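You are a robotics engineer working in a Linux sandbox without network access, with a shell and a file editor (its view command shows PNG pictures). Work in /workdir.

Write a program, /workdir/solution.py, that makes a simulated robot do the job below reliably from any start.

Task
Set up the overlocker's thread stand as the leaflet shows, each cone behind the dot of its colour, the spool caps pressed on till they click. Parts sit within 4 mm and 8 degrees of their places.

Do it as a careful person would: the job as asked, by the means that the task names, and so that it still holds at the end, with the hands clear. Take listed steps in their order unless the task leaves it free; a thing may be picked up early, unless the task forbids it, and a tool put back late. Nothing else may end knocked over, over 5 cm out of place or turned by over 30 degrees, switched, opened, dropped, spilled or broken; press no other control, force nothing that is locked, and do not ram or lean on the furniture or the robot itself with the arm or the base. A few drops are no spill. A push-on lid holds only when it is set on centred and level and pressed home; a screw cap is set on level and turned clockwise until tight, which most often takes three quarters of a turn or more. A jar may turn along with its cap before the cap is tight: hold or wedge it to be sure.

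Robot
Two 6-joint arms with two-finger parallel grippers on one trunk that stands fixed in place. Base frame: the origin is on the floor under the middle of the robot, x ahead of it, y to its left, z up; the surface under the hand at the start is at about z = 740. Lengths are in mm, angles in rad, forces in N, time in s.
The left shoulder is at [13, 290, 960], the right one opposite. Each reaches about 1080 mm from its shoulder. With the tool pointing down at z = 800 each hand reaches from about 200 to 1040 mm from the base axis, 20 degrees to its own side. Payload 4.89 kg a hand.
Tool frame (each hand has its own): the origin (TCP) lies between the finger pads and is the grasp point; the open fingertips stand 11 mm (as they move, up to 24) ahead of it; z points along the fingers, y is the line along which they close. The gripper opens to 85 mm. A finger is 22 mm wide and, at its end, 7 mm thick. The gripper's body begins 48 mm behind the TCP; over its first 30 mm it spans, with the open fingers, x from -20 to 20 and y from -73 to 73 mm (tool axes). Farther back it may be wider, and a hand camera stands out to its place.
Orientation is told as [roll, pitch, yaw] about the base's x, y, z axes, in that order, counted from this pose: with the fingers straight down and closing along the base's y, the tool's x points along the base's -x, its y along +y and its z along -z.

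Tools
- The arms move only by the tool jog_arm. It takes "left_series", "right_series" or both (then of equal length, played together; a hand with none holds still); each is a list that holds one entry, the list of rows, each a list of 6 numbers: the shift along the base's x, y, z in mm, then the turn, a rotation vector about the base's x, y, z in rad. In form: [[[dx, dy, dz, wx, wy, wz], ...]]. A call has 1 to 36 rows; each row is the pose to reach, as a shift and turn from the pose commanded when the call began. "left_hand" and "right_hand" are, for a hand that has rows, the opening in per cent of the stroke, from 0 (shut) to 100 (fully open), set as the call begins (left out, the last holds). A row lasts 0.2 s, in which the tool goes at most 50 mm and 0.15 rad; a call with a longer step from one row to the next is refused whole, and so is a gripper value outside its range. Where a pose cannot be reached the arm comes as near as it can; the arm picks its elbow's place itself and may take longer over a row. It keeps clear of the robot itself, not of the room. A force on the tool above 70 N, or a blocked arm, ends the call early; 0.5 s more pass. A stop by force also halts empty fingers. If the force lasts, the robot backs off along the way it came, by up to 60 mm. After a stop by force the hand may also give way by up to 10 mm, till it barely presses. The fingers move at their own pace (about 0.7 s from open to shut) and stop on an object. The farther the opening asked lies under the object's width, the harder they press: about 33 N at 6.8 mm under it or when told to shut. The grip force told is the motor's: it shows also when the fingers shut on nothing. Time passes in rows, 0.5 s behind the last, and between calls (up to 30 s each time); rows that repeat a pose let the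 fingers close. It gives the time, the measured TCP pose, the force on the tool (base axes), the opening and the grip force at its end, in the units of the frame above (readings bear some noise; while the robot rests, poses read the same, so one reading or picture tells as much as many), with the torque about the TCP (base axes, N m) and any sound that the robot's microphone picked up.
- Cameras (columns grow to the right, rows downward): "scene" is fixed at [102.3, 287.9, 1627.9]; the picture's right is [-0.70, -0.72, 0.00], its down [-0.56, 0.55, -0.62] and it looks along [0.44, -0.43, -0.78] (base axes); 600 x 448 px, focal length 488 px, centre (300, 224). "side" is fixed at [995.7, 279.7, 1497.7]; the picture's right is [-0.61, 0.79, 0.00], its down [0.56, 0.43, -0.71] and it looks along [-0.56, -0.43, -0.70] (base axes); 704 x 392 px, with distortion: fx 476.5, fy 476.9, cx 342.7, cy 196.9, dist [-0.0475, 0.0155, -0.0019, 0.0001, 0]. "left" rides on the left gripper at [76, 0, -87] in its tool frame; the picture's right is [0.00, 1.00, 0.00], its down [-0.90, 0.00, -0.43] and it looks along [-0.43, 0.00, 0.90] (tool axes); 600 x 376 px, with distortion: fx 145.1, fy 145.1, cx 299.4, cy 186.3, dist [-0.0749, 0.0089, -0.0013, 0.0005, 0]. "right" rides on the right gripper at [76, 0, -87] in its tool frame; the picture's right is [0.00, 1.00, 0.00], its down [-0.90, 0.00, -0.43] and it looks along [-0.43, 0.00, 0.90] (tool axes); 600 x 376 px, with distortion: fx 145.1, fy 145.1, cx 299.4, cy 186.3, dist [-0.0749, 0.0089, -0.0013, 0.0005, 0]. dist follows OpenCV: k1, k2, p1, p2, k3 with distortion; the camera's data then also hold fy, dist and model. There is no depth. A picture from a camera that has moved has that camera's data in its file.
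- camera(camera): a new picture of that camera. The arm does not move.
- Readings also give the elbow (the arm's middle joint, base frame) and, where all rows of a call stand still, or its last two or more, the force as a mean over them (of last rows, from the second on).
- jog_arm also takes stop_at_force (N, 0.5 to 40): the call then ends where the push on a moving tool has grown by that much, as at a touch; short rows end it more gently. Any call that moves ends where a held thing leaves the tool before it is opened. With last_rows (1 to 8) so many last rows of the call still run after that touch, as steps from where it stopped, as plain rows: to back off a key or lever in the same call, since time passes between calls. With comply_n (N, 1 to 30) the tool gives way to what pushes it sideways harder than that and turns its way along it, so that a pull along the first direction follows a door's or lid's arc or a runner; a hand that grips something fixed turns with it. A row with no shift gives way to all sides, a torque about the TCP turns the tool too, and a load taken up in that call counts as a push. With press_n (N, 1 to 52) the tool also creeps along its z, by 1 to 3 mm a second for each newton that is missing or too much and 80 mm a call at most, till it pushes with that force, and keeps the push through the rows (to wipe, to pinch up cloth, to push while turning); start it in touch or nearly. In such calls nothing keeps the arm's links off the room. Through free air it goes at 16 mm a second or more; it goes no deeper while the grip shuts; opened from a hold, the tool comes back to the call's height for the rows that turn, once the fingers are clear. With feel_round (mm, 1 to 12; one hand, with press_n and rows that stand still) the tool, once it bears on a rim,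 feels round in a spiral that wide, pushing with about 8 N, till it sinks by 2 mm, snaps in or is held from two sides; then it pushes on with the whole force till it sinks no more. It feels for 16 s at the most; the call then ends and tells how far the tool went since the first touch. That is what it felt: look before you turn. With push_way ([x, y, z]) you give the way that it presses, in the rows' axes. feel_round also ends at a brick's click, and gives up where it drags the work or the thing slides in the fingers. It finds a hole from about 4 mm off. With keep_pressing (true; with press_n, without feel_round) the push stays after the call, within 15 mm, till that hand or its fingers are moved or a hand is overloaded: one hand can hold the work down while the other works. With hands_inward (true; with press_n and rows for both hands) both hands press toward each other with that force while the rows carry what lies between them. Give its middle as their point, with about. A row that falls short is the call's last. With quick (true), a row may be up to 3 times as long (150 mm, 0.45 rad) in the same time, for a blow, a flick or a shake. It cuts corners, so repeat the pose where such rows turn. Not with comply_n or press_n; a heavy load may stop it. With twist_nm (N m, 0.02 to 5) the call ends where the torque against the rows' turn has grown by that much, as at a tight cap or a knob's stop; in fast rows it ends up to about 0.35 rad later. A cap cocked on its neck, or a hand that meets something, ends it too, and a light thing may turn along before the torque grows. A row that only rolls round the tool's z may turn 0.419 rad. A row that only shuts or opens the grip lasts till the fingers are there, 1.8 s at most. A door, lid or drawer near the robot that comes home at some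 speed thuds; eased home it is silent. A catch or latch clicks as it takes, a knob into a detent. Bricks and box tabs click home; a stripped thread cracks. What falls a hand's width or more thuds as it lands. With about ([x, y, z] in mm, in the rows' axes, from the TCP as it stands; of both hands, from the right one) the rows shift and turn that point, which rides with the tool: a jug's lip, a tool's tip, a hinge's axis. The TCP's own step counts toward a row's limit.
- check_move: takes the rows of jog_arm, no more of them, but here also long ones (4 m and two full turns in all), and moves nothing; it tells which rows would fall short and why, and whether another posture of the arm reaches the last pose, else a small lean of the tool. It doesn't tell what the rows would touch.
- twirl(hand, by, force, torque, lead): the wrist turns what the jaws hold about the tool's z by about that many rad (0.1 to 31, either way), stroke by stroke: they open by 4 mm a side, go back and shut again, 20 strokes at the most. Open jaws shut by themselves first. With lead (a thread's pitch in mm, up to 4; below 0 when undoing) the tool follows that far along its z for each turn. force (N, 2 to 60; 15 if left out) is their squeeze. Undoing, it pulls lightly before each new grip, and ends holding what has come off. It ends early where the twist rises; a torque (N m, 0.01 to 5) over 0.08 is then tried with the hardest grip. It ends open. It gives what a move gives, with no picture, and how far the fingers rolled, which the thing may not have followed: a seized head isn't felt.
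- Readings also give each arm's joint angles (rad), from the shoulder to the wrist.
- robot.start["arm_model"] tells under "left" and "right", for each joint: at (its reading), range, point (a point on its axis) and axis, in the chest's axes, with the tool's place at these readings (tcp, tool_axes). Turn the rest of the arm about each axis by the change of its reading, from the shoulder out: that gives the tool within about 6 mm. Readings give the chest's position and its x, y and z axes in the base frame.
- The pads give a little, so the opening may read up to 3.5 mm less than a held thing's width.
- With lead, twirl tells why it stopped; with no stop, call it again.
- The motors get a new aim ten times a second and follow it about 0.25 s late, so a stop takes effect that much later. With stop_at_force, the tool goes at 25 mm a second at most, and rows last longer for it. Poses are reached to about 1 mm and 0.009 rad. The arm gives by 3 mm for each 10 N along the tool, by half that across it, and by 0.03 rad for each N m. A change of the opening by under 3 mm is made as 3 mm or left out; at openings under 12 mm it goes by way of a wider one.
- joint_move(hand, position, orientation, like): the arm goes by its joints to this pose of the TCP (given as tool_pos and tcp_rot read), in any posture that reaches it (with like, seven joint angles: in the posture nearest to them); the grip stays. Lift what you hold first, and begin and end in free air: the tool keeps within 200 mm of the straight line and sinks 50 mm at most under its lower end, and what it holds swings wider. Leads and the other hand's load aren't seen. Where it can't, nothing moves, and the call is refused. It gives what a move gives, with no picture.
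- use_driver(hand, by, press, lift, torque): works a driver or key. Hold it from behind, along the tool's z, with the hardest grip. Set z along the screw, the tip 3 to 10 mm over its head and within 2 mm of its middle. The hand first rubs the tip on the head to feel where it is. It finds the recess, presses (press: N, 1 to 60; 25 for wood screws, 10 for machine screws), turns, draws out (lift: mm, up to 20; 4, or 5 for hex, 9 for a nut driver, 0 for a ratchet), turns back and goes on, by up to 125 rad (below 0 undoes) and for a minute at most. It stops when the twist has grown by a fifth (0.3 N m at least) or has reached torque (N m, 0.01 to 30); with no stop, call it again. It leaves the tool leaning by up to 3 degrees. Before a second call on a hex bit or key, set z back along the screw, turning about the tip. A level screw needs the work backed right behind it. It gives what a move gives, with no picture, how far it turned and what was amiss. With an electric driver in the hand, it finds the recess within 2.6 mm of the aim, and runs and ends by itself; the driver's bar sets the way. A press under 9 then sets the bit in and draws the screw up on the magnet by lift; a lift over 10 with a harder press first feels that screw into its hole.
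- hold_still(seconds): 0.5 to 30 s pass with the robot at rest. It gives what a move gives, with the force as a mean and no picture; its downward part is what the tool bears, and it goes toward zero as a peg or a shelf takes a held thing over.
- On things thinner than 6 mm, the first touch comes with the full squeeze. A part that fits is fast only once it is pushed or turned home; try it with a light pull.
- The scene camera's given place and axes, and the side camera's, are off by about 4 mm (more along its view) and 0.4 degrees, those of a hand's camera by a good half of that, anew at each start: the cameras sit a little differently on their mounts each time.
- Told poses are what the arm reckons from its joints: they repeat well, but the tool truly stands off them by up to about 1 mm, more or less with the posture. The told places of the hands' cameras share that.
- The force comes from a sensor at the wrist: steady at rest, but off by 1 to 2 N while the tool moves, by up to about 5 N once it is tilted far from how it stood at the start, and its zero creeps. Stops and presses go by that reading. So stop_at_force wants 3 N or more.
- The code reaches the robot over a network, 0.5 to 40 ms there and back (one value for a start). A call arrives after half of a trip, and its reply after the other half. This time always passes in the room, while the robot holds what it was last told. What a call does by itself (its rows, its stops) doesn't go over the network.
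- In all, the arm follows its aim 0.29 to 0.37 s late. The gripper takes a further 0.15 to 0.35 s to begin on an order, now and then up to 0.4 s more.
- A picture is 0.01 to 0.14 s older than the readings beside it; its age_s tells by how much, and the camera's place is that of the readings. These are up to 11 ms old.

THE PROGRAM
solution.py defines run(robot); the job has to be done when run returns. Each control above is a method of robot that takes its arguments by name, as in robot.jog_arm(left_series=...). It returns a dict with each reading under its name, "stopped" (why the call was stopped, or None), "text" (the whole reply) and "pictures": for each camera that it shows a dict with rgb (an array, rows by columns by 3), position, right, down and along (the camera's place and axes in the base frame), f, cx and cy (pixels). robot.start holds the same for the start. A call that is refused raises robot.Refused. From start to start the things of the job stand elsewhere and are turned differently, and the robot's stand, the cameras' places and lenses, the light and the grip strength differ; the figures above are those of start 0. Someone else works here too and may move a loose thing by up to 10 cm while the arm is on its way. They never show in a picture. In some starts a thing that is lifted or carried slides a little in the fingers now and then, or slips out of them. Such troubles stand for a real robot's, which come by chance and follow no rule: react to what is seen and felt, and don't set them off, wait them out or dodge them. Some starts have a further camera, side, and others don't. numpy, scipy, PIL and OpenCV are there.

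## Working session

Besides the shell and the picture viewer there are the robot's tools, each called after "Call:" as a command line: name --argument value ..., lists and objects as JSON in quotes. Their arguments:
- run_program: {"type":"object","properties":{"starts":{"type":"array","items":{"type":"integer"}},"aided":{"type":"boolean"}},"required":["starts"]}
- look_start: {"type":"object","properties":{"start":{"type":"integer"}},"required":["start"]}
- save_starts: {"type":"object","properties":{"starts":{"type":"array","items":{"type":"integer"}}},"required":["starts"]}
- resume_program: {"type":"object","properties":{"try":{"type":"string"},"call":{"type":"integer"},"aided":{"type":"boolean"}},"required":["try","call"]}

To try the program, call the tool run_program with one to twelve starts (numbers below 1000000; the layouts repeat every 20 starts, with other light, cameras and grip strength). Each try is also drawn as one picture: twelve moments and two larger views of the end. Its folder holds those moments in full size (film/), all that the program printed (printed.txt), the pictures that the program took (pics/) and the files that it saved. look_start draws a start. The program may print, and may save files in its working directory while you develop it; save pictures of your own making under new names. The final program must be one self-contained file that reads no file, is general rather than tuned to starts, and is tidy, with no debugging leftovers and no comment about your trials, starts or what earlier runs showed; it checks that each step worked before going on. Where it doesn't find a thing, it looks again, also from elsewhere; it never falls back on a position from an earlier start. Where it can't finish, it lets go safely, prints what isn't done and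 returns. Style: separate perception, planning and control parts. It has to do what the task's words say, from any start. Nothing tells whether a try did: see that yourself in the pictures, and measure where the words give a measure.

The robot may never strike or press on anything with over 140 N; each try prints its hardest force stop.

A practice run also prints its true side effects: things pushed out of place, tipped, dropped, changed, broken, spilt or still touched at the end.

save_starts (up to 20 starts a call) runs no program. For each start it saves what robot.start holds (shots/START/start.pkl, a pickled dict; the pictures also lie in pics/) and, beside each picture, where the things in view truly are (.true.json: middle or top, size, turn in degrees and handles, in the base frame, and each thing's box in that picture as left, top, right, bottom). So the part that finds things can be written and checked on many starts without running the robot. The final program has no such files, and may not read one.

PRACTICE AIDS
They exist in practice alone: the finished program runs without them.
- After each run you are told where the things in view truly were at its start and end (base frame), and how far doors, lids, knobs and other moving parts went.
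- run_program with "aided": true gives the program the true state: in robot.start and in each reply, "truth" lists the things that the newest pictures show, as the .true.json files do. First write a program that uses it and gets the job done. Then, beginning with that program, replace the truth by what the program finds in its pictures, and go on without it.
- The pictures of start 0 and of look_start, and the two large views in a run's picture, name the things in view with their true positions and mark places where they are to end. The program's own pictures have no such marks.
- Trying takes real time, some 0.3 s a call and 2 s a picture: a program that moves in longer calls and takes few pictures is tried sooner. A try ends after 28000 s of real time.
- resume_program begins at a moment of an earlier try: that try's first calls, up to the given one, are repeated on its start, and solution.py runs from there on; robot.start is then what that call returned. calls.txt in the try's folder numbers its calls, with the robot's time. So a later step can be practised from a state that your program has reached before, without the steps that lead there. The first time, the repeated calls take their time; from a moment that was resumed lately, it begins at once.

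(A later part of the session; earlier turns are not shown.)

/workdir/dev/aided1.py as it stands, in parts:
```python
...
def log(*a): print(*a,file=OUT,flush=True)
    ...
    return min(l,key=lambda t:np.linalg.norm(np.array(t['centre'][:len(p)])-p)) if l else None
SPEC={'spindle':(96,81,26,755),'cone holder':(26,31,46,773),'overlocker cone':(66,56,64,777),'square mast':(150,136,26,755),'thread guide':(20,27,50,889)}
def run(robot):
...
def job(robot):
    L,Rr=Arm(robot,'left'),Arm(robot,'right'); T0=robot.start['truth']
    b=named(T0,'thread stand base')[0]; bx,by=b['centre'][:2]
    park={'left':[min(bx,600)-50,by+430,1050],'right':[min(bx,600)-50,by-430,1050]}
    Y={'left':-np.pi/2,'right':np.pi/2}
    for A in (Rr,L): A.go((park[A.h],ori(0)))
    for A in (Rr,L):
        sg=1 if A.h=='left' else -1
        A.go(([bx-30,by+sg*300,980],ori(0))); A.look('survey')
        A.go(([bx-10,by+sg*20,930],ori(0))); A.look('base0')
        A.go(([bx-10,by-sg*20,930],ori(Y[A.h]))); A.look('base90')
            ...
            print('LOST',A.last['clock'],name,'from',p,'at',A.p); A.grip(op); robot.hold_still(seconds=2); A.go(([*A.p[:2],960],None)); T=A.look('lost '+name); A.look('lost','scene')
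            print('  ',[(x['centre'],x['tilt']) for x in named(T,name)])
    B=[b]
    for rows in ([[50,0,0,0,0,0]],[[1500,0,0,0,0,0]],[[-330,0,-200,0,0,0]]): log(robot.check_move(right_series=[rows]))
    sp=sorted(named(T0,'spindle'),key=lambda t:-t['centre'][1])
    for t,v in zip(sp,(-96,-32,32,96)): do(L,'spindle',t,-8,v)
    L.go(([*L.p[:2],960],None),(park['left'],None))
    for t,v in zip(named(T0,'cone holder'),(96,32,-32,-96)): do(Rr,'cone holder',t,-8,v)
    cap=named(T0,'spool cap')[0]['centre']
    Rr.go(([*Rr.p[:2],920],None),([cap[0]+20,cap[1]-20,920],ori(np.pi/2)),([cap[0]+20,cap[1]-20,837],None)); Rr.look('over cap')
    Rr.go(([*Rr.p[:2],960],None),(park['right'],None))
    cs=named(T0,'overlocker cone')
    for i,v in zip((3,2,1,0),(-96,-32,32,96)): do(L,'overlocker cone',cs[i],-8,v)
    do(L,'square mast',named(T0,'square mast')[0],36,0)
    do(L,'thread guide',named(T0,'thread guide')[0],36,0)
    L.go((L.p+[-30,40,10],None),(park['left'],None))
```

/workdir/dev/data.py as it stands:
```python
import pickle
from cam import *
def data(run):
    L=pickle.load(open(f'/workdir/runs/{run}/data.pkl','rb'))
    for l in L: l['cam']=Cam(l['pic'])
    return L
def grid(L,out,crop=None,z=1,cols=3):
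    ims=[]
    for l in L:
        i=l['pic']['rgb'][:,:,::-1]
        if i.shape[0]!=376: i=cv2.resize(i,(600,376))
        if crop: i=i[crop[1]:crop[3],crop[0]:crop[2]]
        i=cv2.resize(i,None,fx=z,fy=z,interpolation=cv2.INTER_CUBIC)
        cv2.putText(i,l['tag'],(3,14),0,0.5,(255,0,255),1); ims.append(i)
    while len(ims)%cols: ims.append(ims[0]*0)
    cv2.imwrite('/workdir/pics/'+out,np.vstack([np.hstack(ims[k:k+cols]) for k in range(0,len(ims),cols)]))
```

View /workdir/pics/a.png

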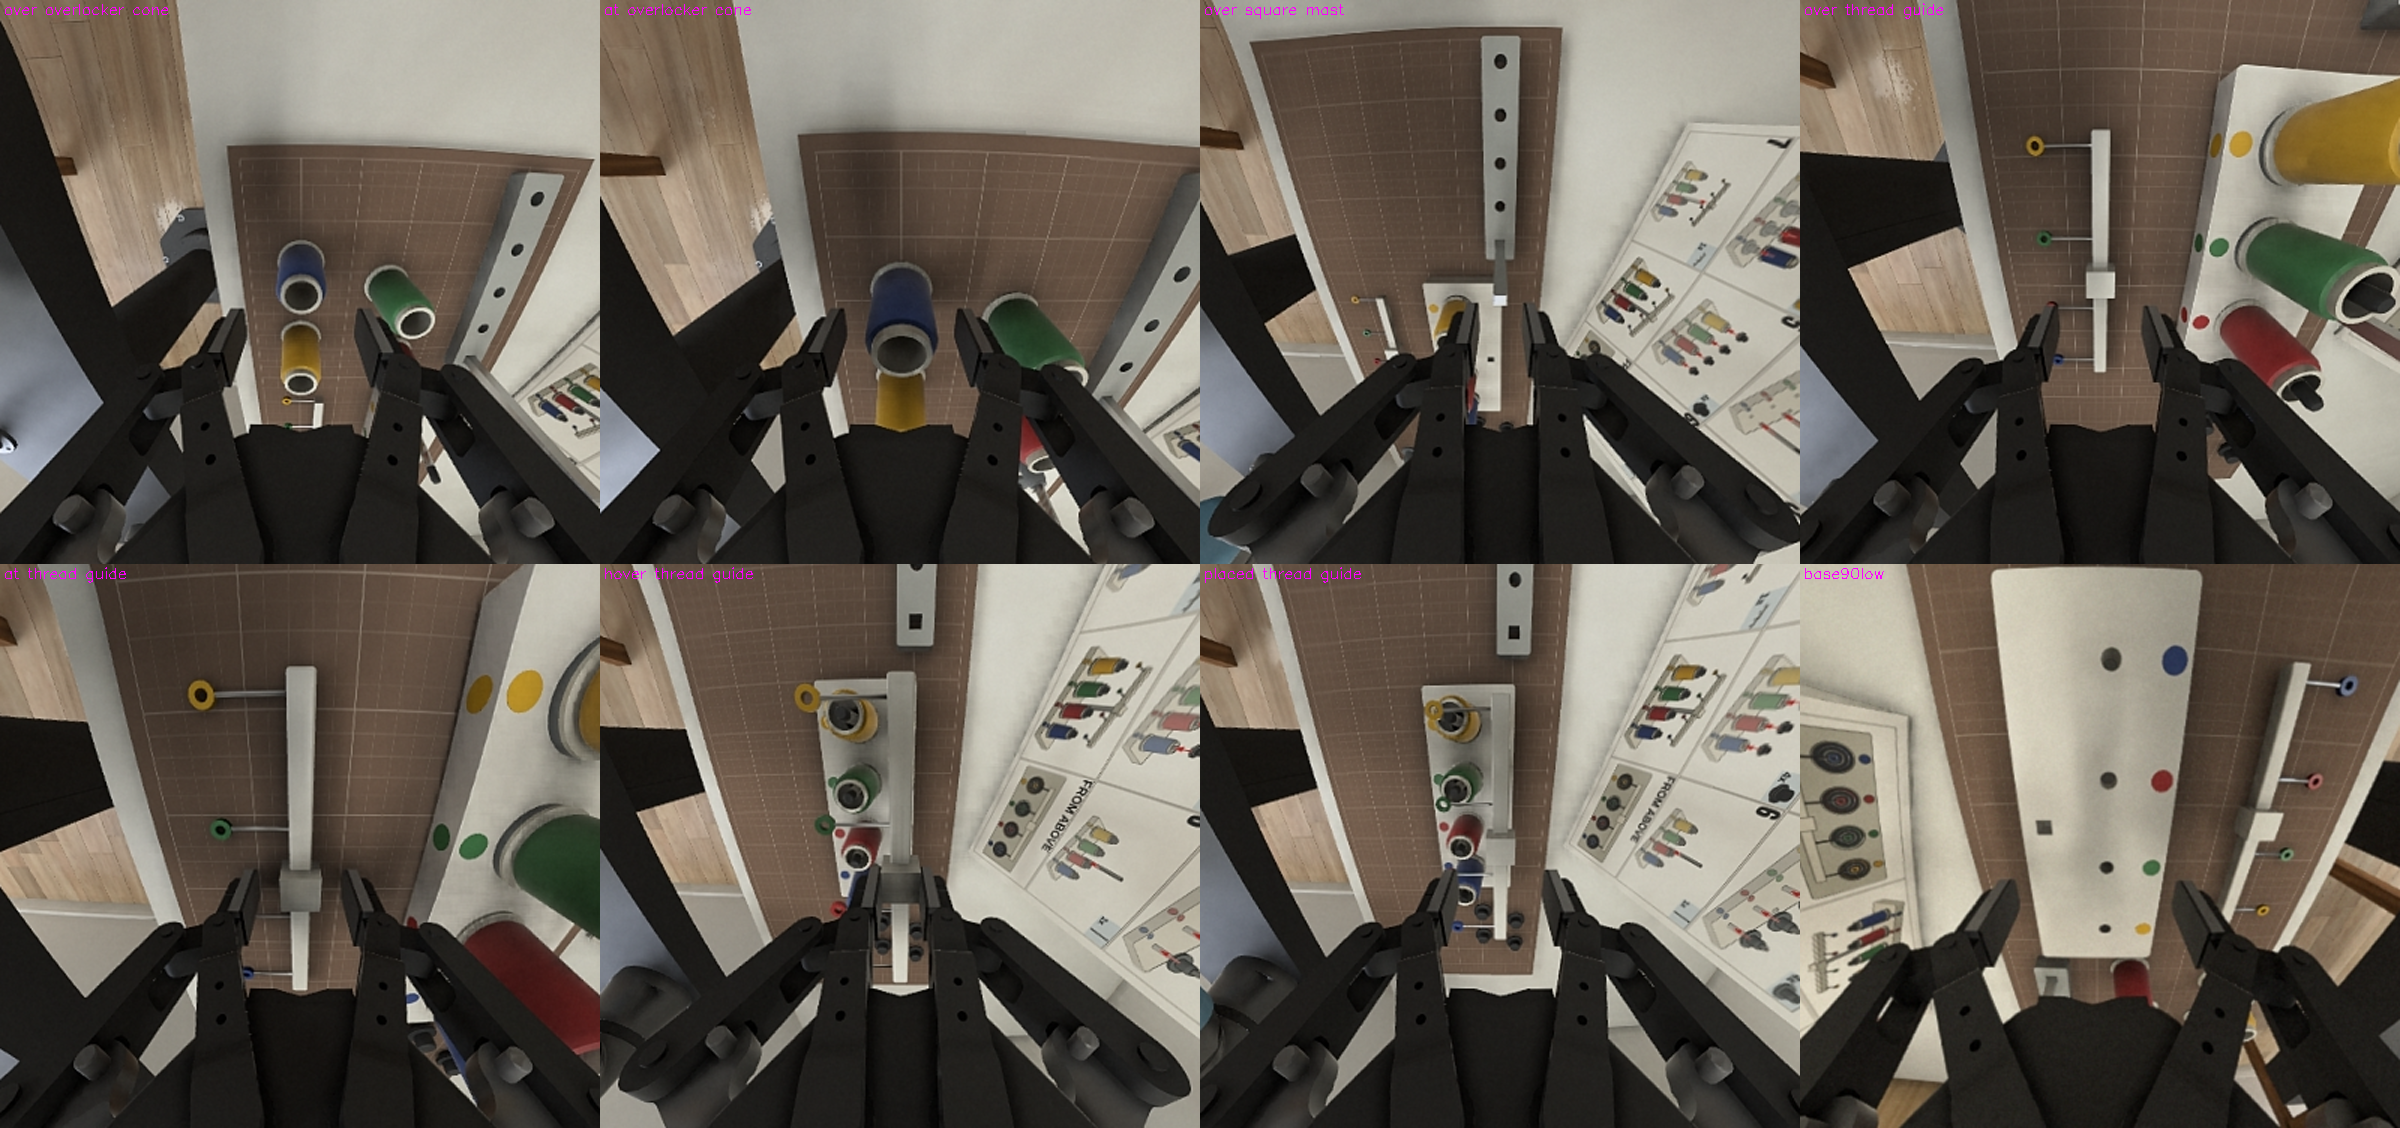

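```bash
mkdir -p /workdir/src && cd /workdir/src && cat > a_geometry.py <<'E'
"""Sets up an overlocker's thread stand with a two-armed robot.

The order is the leaflet's: spindles, cone holders, cones, spool caps, mast, thread guide.
Lengths are in mm, angles in rad, forces in N.

  Geometry    poses and the shapes of the parts and of the hand
  Perception  finds the shapes in the hand cameras' pictures and measures their poses
  Planning    chooses grips and paths
  Control     moves the arms, by sight and by touch
  Job         the steps of the leaflet, their checks and the ways out of mishaps
"""
import itertools
from dataclasses import dataclass

import cv2
import numpy as np
from scipy.spatial.transform import Rotation

# ======================================================================================
# Geometry
# ======================================================================================

X, Y, Z = np.eye(3)


def unit(v):
    return v / np.maximum(np.linalg.norm(v, axis=-1, keepdims=True), 1e-9)


def turn(vector):
    return Rotation.from_rotvec(vector).as_matrix()


def turn_between(a, b):
    """The shortest turn that takes the direction a to the direction b."""
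    axis = np.cross(a, b)
    if np.linalg.norm(axis) < 1e-6:
        axis = np.cross(a, X if abs(a[0]) < 0.9 else Y)
    return turn(unit(axis) * angle_between(a, b))


def angle_between(a, b):
    return float(np.arccos(np.clip(a @ b, -1, 1)))


def wrap(angle):
    return (angle + np.pi) % (2 * np.pi) - np.pi


class Pose:
    """A position p and a rotation matrix R."""

    def __init__(self, p=(0, 0, 0), R=np.eye(3)):
        self.p = np.array(p, float)
        self.R = np.array(R, float)

    def __mul__(self, other):
        return Pose(self.apply(other.p), self.R @ other.R)

    def apply(self, points):
        return np.asarray(points) @ self.R.T + self.p

    def local(self, points):
        return (np.asarray(points) - self.p) @ self.R

    def inverse(self):
        return Pose(-self.p @ self.R, self.R.T)

    def shifted(self, shift):
        return Pose(self.p + shift, self.R)

    def at_height(self, z):
        return Pose([self.p[0], self.p[1], z], self.R)

    def turn_to(self, other):
        return Rotation.from_matrix(other.R @ self.R.T).as_rotvec()

    def toward(self, other, share):
        return Pose(self.p + share * (other.p - self.p), turn(share * self.turn_to(other)) @ self.R)

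    @property
    def axis(self):
        return self.R[:, 2]

    @property
    def yaw(self):
        return float(np.arctan2(self.R[1, 0], self.R[0, 0]))


def line(a, b, step):
    """Evenly spread points between a and b, and the direction at each."""
    a, b = np.asarray(a, float), np.asarray(b, float)
    count = max(1, round(np.linalg.norm(b - a) / step))
    shares = (np.arange(count) + 0.5) / count
    return a + shares[:, None] * (b - a), np.tile(unit(b - a), (count, 1))


def ring(radius, height, count):
    """Evenly spread points on a circle round the z axis, and the direction at each."""
    angles = np.arange(count) * 2 * np.pi / count
    cos, sin = np.cos(angles), np.sin(angles)
    return (np.c_[radius * cos, radius * sin, np.full(count, height)],
            np.c_[-sin, cos, np.zeros(count)])


def stacked(pieces):
    """Joins a list of equally built tuples of arrays into one such tuple."""
    return tuple(np.concatenate(column) for column in zip(*pieces))


SKIN = 0.3  # a line of sight may graze a solid this deeply


class Lathe:
    """A solid turned round the z axis.

    The profile runs outward along the bottom, up the outside and back in, as rows of
    (radius, height, whether that corner shows as an edge, material up to the next corner).
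    """
    CELL = 0.2

    def __init__(self, profile):
        self.corners = np.array([row[:2] for row in profile], float)
        self.materials = [row[3] for row in profile]
        self.creases = [ring(r, h, int(12 + 1.5 * r)) for r, h, sharp, _ in profile if sharp]
        radius, height = self.corners.max(0)
        self.low, self.high = np.array([-radius, -radius, 0]), np.array([radius, radius, height])
        section = np.zeros((int(height / self.CELL) + 12, int(radius / self.CELL) + 12), np.uint8)
        cv2.fillPoly(section, [np.round(self.corners / self.CELL + [0, 5]).astype(np.int32)], 1)
        self.section = cv2.erode(section, np.ones((5, 5), np.uint8)) > 0

    def faces(self):
        for a, b, material in zip(self.corners, np.roll(self.corners, -1, 0), self.materials):
            yield a, b, unit(np.array([b[1] - a[1], a[0] - b[0]])), material

    def contains(self, points):
        rows, columns = self.section.shape
        column = (np.hypot(points[..., 0], points[..., 1]) / self.CELL + 0.5).astype(int)
        row = (points[..., 2] / self.CELL + 5.5).astype(int)
        return self.section[np.clip(row, 0, rows - 1), np.minimum(column, columns - 1)]

    def edges(self, eye):
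        found = list(self.creases)
        distance, bearing = np.hypot(eye[0], eye[1]), np.arctan2(eye[1], eye[0])
        for (r0, h0), (r1, h1), (out, up), _ in self.faces():
            if out < 0.3 or abs(h1 - h0) < 5:
                continue
            cos = (out * r0 - up * (eye[2] - h0)) / (out * distance + 1e-9)
            if abs(cos) < 1:
                for angle in bearing + np.arccos(cos) * np.array([-1, 1]):
                    way = np.array([np.cos(angle), np.sin(angle), 0])
                    found.append(line(r0 * way + h0 * Z, r1 * way + h1 * Z, 3))
        return stacked(found)

    def patches(self):
        for a, b, (out, up), material in self.faces():
            if material:
                for radius, height in line(a, b, 12)[0]:
                    points = ring(radius, height, 10)[0]
                    normals = out * unit(points * [1, 1, 0]) + up * Z
                    yield points, normals, np.full(len(points), material)


class Block:
    """A box along the axes."""

    def __init__(self, low, high, material=None, step=7):
        self.low, self.high = np.minimum(low, high) * 1.0, np.maximum(low, high) * 1.0
        self.material = material
        self.corners = np.array(list(itertools.product(*zip(self.low, self.high))))
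        self.creases = stacked([line(a, b, min(step, np.linalg.norm(b - a) / 2))
                                for a, b in itertools.combinations(self.corners, 2)
                                if np.count_nonzero(a != b) == 1])

    def contains(self, points):
        return np.all((points > self.low + SKIN) & (points < self.high - SKIN), axis=-1)

    def edges(self, eye):
        return self.creases

    def patches(self):
        if not self.material:
            return
        for axis, side in itertools.product(range(3), (-1, 1)):
            ticks = [line([a], [b], 25)[0][:, 0] for a, b in zip(self.low, self.high)]
            ticks[axis] = [self.high[axis] if side > 0 else self.low[axis]]
            points = np.array(list(itertools.product(*ticks)))
            yield (points, np.tile(side * np.eye(3)[axis], (len(points), 1)),
                   np.full(len(points), self.material))


class Mark:
    """A round or square outline without bulk that faces up: a dot, a hole's mouth, an eye."""

    def __init__(self, middle, radius, material=None, square=False):
        self.low = self.high = np.array(middle, float)
        self.material = material
        if square:
            corners = radius * np.array([X + Y, Y - X, -X - Y, X - Y])
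            points, ways = stacked([line(a, b, 3) for a, b in zip(corners, np.roll(corners, 1, 0))])
        else:
            points, ways = ring(radius, 0, 12)
        self.creases = points + middle, ways

    def contains(self, points):
        return np.zeros(points.shape[:-1], bool)

    def edges(self, eye):
        return self.creases

    def patches(self):
        if self.material:
            points = self.low + 0.6 * (self.creases[0][::2] - self.low)
            yield points, np.tile(Z, (len(points), 1)), np.full(len(points), self.material)


class Shape:
    """The form of a thing. Its origin is the middle of its foot as it stands upright."""

    def __init__(self, name, solids):
        self.name, self.solids = name, solids
        self.round = isinstance(solids[0], Lathe)
        self.low = np.min([solid.low for solid in solids], axis=0)
        self.high = np.max([solid.high for solid in solids], axis=0)
        self.height = self.high[2]
        self.middle = self.height / 2 * Z
        patches = [patch for solid in solids for patch in solid.patches()]
        self.patches = stacked(patches) if patches else None
        self.skin = self._skin()

    def contains(self, points):
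        inside = np.zeros(points.shape[:-1], bool)
        near = np.all((points > self.low) & (points < self.high), axis=-1)
        inside[near] = np.any([solid.contains(points[near]) for solid in self.solids], axis=0)
        return inside

    def edges(self, eye):
        """Points on the edges and outlines that an eye there may see, with their directions."""
        return stacked([solid.edges(eye) for solid in self.solids])

    def _skin(self, step=3.0):
        """Points spread over the surface."""
        points = []
        for solid in self.solids:
            if isinstance(solid, Lathe):
                for a, b, _, _ in solid.faces():
                    points += [ring(r, h, int(2 * r) + 1)[0] for r, h in [a, *line(a, b, step)[0]]]
            elif isinstance(solid, Block):
                ticks = [np.linspace(a, b, int((b - a) / step) + 2)
                         for a, b in zip(solid.low, solid.high)]
                grid = np.stack(np.meshgrid(*ticks), -1).reshape(-1, 3)
                points.append(grid[~solid.contains(grid)])
            else:
                points.append(solid.creases[0])
        return np.concatenate(points)


COLOURS = ("blue", "red", "green", "yellow")
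SLOTS = (-96, -32, 32, 96)        # the places along the base's y; the dots lie toward its -x
SPINDLE_X, DOT_X, MAST_X = -8, -42, 36
BASE_HEIGHT, HOLE_DEPTH, MAT_THICKNESS = 24, 18, 9

BASE = Shape("base", [
    Block((-52, -135, 0), (52, 135, BASE_HEIGHT), "white"),
    Mark((MAST_X, 0, BASE_HEIGHT), 5.3, square=True),
    *[Mark((SPINDLE_X, y, BASE_HEIGHT), 5.4) for y in SLOTS],
    *[Mark((DOT_X, y, BASE_HEIGHT), 6.5, "coloured") for y in SLOTS]])
RACK = Shape("rack", [Block((-18, -108, 0), (18, 108, 16), "metal")])
SPINDLE = Shape("spindle", [Lathe([
    (0, 0, False, "metal"), (5, 0, True, "metal"), (5, 86, True, "dark"), (5, 96, True, "dark"),
    (0, 96, False, None)])])
HOLDER = Shape("cone holder", [Lathe([
    (5.5, 0, True, "grey"), (22, 0, True, None), (22, 4, True, "grey"), (10.8, 4, False, "grey"),
    (10.8, 17, False, "grey"), (8.3, 26, True, None), (5.5, 26, True, None)])])
CONES = {colour: Shape(colour + " cone", [Lathe([
    (19, 0, True, "pale"), (22.4, 0, True, None), (22.4, 3, True, None), (18.5, 3, False, None),
    (20.5, 7, False, colour), (19, 56, False, colour), (15, 61, True, None), (15, 66, True, "pale"),
    (11.5, 66, True, None)])]) for colour in COLOURS}
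CAP = Shape("spool cap", [Lathe([
    (5.2, 0, True, None), (9, 0, False, None), (10.6, 3, False, None), (10.6, 7, False, "dark"),
    (16, 7, True, None), (16, 10, True, "dark"), (10, 10, False, "dark"), (10, 22, True, "dark"),
    (0, 22, False, None), (0, 10, False, None), (5.2, 10, False, None)])])
MAST = Shape("mast", [Block((-5, -5, 0), (5, 5, 150), "metal", step=4)])
GUIDE = Shape("thread guide", [
    Block((-11, -11, 0), (11, 11, 20), "white", step=4),
    Block((-6, -104, 0), (6, 104, 12), "white"),
    *[Mark((SPINDLE_X - MAST_X, y, 6), 6, "coloured") for y in SLOTS]])


def fingertip_depth(gap):
    """How far the fingertips stand ahead of the TCP; they swing on links 57 mm long."""
    return 24 - 57 + np.sqrt(57 ** 2 - (gap / 2 - 5.4) ** 2)


def hand_blocks(gap):
    """The fingers, their links and the palm, in the tool frame."""
    tip, half = fingertip_depth(gap), gap / 2
    blocks = [((-20, -40, -48), (20, 40, -80))]
    for side in (-1, 1):
        blocks += [((-11, side * half, tip), (11, side * (half + 7.5), tip - 8)),
                   ((-11, side * half, tip - 7), (11, side * (half + 14), tip - 40)),
                   ((-20, side * (half - 1), tip - 38), (20, side * (half + 20), -80)),
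                   ((-14, side * (half + 10), tip - 40), (14, side * (half + 36), tip - 60)),
                   ((-20, side * 20, -48), (20, side * (0.3 * gap + 55), -85))]
    return [Block(low, high) for low, high in blocks]
E
cat > b_view.py <<'E'


# ======================================================================================
# Perception
# ======================================================================================

@dataclass(eq=False)
class Thing:
    shape: Shape
    pose: Pose
    score: float = 0.0

    @property
    def centre(self):
        return self.pose.apply(self.shape.middle)

    def contains(self, points):
        return self.shape.contains(self.pose.local(points))

    def skin(self):
        return self.pose.apply(self.shape.skin)


class View:
    """One picture of a hand camera, with the camera's pose and what the hand hides."""

    def __init__(self, picture, tool, gap, white=None):
        axes = np.array([picture["right"], picture["down"], picture["along"]], float).T
        self.told = Pose(picture["position"], Rotation.from_matrix(axes).as_matrix())
        self.camera = self.told
        self.tool, self.hand = tool, hand_blocks(gap)
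        self.focal = np.array([picture["f"], picture.get("fy", picture["f"])])
        self.middle = np.array([picture["cx"], picture["cy"]])
        self.distortion = picture.get("dist", (0, 0, 0, 0, 0))
        self.rgb = np.asarray(picture["rgb"], np.float32)
        self.size = np.array(self.rgb.shape[1::-1])

    def project(self, points):
        inside = self.camera.local(points).astype(np.float32)
        depth = np.maximum(inside[..., 2], 1)
        x, y = inside[..., 0] / depth, inside[..., 1] / depth
        k1, k2, p1, p2, k3 = self.distortion
        r2 = np.minimum(x * x + y * y, 9)
        radial = 1 + r2 * (k1 + r2 * (k2 + r2 * k3))
        return np.stack([x * radial + 2 * p1 * x * y + p2 * (r2 + 2 * x * x),
                         y * radial + 2 * p2 * x * y + p1 * (r2 + 2 * y * y)],
                        -1) * self.focal.astype(np.float32) + self.middle.astype(np.float32)

    def hidden(self, points, solids):
        """Which points lie behind one of the solids, each given as (solid, pose)."""
        steps = np.r_[1:30:1.5, 30:200:3.0]
        rays = self.camera.p - points
        length = np.linalg.norm(rays, axis=1, keepdims=True)
        trail = points[:, None] + (np.minimum(steps, length - 30) / length)[..., None] * rays[:, None]
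        hidden = np.zeros(len(points), bool)
        for solid, pose in solids:
            hidden |= solid.contains(pose.local(trail)).any(1)
        return hidden
E
cd ../dev; cat > ov.py <<'E'
import sys; sys.path.insert(0,'/workdir/dev')
from data import *
exec(open('/workdir/src/a_geometry.py').read()); exec(open('/workdir/src/b_view.py').read())
def shape_of(t,v=None):
    return {'thread stand base':BASE,'spindle':SPINDLE,'cone holder':HOLDER,'overlocker cone':CONES['red'],'spool cap':CAP,'square mast':MAST,'thread guide':GUIDE}.get(t['name'])
def thing_of(t):
    s=shape_of(t)
    if s is None: return None
    R=turn(Z*np.radians(t['yaw']+90)); p=np.array(t['centre'],float)-s.middle
    if s is GUIDE: p+=R@X*19
    return Thing(s,Pose(p,R))
def view_of(l): return View(l['pic'],Pose(*l['pose']),l['gap'])
def draw(v,things,crop,z,hand=True):
    x0,y0,x1,y1=crop
    im=cv2.resize((255*(v.rgb[y0:y1,x0:x1,::-1]/255)**.7).astype(np.uint8),None,fx=z,fy=z,interpolation=cv2.INTER_CUBIC)
    f=lambda uv: ((uv-[x0,y0]+.5)*z-.5)
    for t in things:
        P,T=t.shape.edges(t.pose.local(v.camera.p)); P=t.pose.apply(P)
        ok=~v.hidden(P,[(t.shape,t.pose)])
        for q in f(v.project(P[ok])):
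            if np.abs(q).max()<5000: cv2.circle(im,(int(round(q[0])),int(round(q[1]))),1,(0,255,0),-1)
    if hand:
        for b in v.hand:
            for q in f(v.project(v.tool.apply(Block(b.low,b.high,step=1).creases[0]))):
                if np.abs(q).max()<5000: cv2.circle(im,(int(round(q[0])),int(round(q[1]))),0,(255,0,255),-1)
    return im
def sheet(ims,cols,out='a.png'):
    ims=list(ims)
    while len(ims)%cols: ims.append(ims[0]*0)
    cv2.imwrite('/workdir/pics/'+out,np.vstack([np.hstack(ims[k:k+cols]) for k in range(0,len(ims),cols)]))
E
cat > t.py <<'E'
from ov import *
L=data('009_start5')
ims=[]
for tag in ('survey','at overlocker cone','at cone holder','hover spindle','gripped overlocker cone','gripped cone holder'):
    l=[l for l in L if l['tag']==tag][0]; v=view_of(l)
    ims.append(draw(v,[],(0,126,600,376),1.5))
sheet(ims,2)
E
python t.py
```

```text
(no output)
```

View /workdir/pics/a.png

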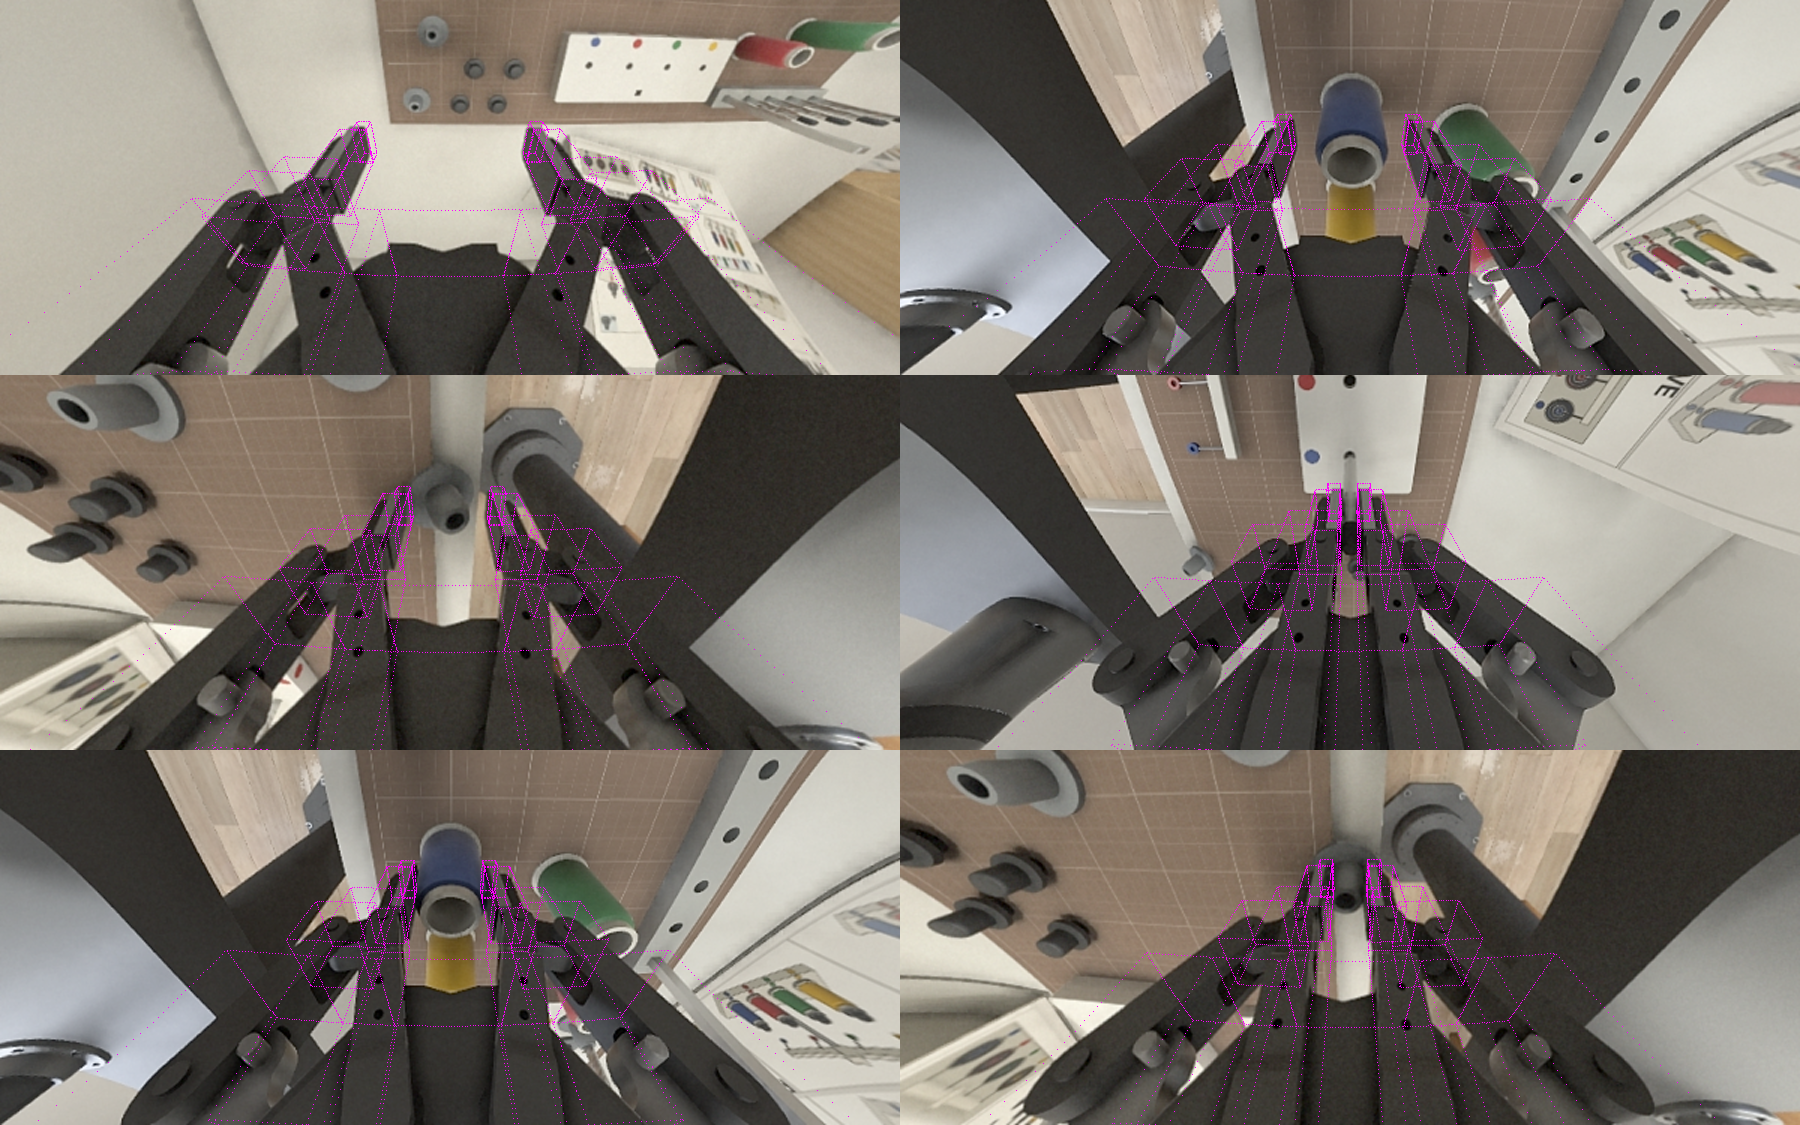

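```bash
cd /workdir/dev; cat > t.py <<'E'
from ov import *
import glob,os,collections
np.set_printoptions(precision=2,suppress=True,linewidth=200)
def white_of(rgb):
    px=rgb[::4,::4].reshape(-1,3)+1
    px=px[px.max(1)<250]
    px=px[px.sum(1)>np.percentile(px.sum(1),65)]
    w=px[:,0]/px[:,2]
    return np.median(px[w<=np.median(w)],0)
S=collections.defaultdict(list)
for r in sorted(glob.glob('../runs/00[89]*')):
    L=data(os.path.basename(r))
    cones=[t for t in L[0]['truth'] if t['name']=='overlocker cone']
    b=[t for t in L[0]['truth'] if t['name']=='thread stand base'][0]
    for l in L:
        if l['h']=='scene' or not l['tag'].startswith(('survey','over','at','base','placed')): continue
        v=view_of(l); w=white_of(v.rgb); im=cv2.GaussianBlur(v.rgb,(0,0),0.8)/w
        T=[t for t in map(thing_of,[t for t in l['truth'] if t['tilt']<3]) if t]
        occ=[(t.shape,t.pose) for t in T]+[(b_,v.tool) for b_ in v.hand]
        def add(key,P):
            if not len(P): return
            uv=v.project(P).round().astype(int); ok=(uv>3).all(1)&(uv<[596,270]).all(1)
            if ok.sum()<3: return
            c=np.median(im[uv[ok,1],uv[ok,0]],0); S[key].append([c.mean(),*np.log((c[[0,2]]+.03)/(c[1]+.03))]); return c
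        for t in T:
            if np.linalg.norm(t.centre-v.camera.p)>300: continue
            P,N,M=t.shape.patches; P=t.pose.apply(P); N=N@t.pose.R.T
            ok=((unit(v.camera.p-P)*N).sum(1)>.4)
            ok[ok]=~v.hidden(P[ok],occ)
            for m in set(M):
                if m=='coloured':
                    for k,c in enumerate(COLOURS):
                        s=ok&(M==m)&(abs(t.shape.patches[0][:,1]-SLOTS[k])<10); add((t.shape.name,c),P[s])
                elif m=='red':
                    c=add('tmp',P[ok&(M==m)])
                    if c is not None:
                        k='blue' if c.argmax()==2 else 'green' if c.argmax()==1 else 'yellow' if c[1]>.5*c[0] else 'red'
                        S['cone',k].append(S['tmp'][-1])
                else: add((t.shape.name,str(m)),P[ok&(M==m)])
        for u in (-80,70):
            for y in (-300,-170,0,150):
                P=np.array([[b['centre'][0]+u+i,b['centre'][1]+y,749] for i in (-4,0,4)]); 
                if np.linalg.norm(P[0]-v.camera.p)<300 and not v.hidden(P,occ).any(): add(('mat',''),P)
del S['tmp']
for k in sorted(S):
    a=np.array(S[k]); print(k,len(a),*[np.percentile(a[:,i],[1,10,50,90,99]) for i in range(3)])
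import matplotlib; matplotlib.use('Agg'); import matplotlib.pyplot as plt
plt.figure(figsize=(14,11))
for i,k in enumerate(sorted(S)):
    a=np.array(S[k])[:600]; plt.scatter(a[:,1],a[:,2],s=6,label=str(k),marker='ox+'[i//10])
plt.legend(); plt.grid(); plt.savefig('../pics/a.png')
E
time python t.py
```

```text
('base', 'blue') 257 [0.27 0.38 0.52 0.78 0.96] [-0.22 -0.14 -0.07 -0.02  0.15] [-0.    0.12  0.27  0.41  0.5 ]
('base', 'green') 300 [0.28 0.34 0.48 0.65 0.79] [-0.48 -0.38 -0.25 -0.15 -0.09] [-0.38 -0.31 -0.21 -0.12 -0.08]
('base', 'red') 273 [0.26 0.35 0.51 0.68 0.84] [0.13 0.28 0.5  0.79 0.95] [-0.04 -0.01  0.01  0.03  0.05]
('base', 'white') 321 [0.62 0.76 0.93 1.06 1.22] [-0.03 -0.    0.    0.03  0.12] [-0.1  -0.02 -0.    0.01  0.04]
('base', 'yellow') 290 [0.41 0.48 0.69 0.82 0.96] [0.06 0.13 0.18 0.22 0.26] [-1.1  -0.84 -0.52 -0.32 -0.15]
('cone', 'blue') 222 [0.16 0.21 0.25 0.4  0.52] [-0.22 -0.18 -0.11 -0.01  0.07] [0.07 0.19 0.37 0.46 0.49]
('cone', 'green') 315 [0.18 0.21 0.27 0.41 0.55] [-0.44 -0.4  -0.31 -0.13 -0.01] [-0.44 -0.41 -0.32 -0.18 -0.09]
('cone', 'red') 198 [0.15 0.2  0.25 0.32 0.38] [0.63 0.68 0.79 0.92 1.02] [-0.11 -0.07 -0.03  0.01  0.04]
('cone', 'yellow') 350 [0.16 0.29 0.38 0.52 0.67] [0.04 0.19 0.27 0.54 0.63] [-1.15 -1.01 -0.77 -0.03  0.01]
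('cone holder', 'grey') 537 [0.22 0.28 0.44 0.57 0.75] [-0.11 -0.05 -0.03 -0.    0.15] [-0.25  0.    0.04  0.06  0.07]
('mast', 'metal') 162 [0.27 0.32 0.46 0.67 0.87] [-0.02 -0.    0.03  0.15  0.24] [-0.1  -0.08 -0.03 -0.    0.01]
('mat', '') 1341 [0.25 0.32 0.42 0.52 0.72] [0.01 0.16 0.18 0.2  0.21] [-0.15 -0.13 -0.11 -0.09  0.  ]
('red cone', 'pale') 895 [0.16 0.37 0.54 0.78 0.97] [-0.13 -0.02  0.04  0.15  0.41] [-0.44 -0.18 -0.05  0.01  0.18]
('spindle', 'dark') 788 [0.1  0.14 0.24 0.43 0.7 ] [-0.06 -0.02  0.01  0.07  0.14] [-0.12 -0.06 -0.01  0.03  0.06]
('spindle', 'metal') 459 [0.17 0.34 0.51 0.67 0.85] [-0.01  0.    0.02  0.06  0.12] [-0.1  -0.05 -0.02  0.    0.02]
('spool cap', 'dark') 130 [0.14 0.24 0.29 0.33 0.38] [-0.04 -0.02  0.01  0.05  0.08] [-0.03 -0.01  0.02  0.04  0.05]
('thread guide', 'blue') 267 [0.1  0.3  0.39 0.5  1.  ] [-0.12 -0.07  0.01  0.12  0.15] [-0.09  0.02  0.22  0.39  0.5 ]
('thread guide', 'green') 286 [0.26 0.32 0.39 0.49 0.62] [-0.4  -0.29 -0.13  0.02  0.07] [-0.36 -0.29 -0.21 -0.13 -0.04]
('thread guide', 'red') 241 [0.27 0.34 0.41 0.49 0.55] [0.23 0.3  0.48 0.65 0.75] [-0.11 -0.08 -0.04 -0.    0.03]
('thread guide', 'white') 288 [0.33 0.47 0.85 1.07 1.23] [-0.04 -0.    0.01  0.04  0.09] [-0.08 -0.04 -0.01  0.01  0.02]
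('thread guide', 'yellow') 267 [0.13 0.38 0.49 0.6  0.68] [0.05 0.18 0.21 0.23 0.25] [-0.92 -0.72 -0.49 -0.29 -0.05]Traceback (most recent call last):
  File "/workdir/dev/t.py", line 47, in <module>
    import matplotlib; matplotlib.use('Agg'); import matplotlib.pyplot as plt
    ^^^^^^^^^^^^^^^^^
ModuleNotFoundError: No module named 'matplotlib'

real	0m19.440s
user	0m19.002s
sys	0m0.435s
```

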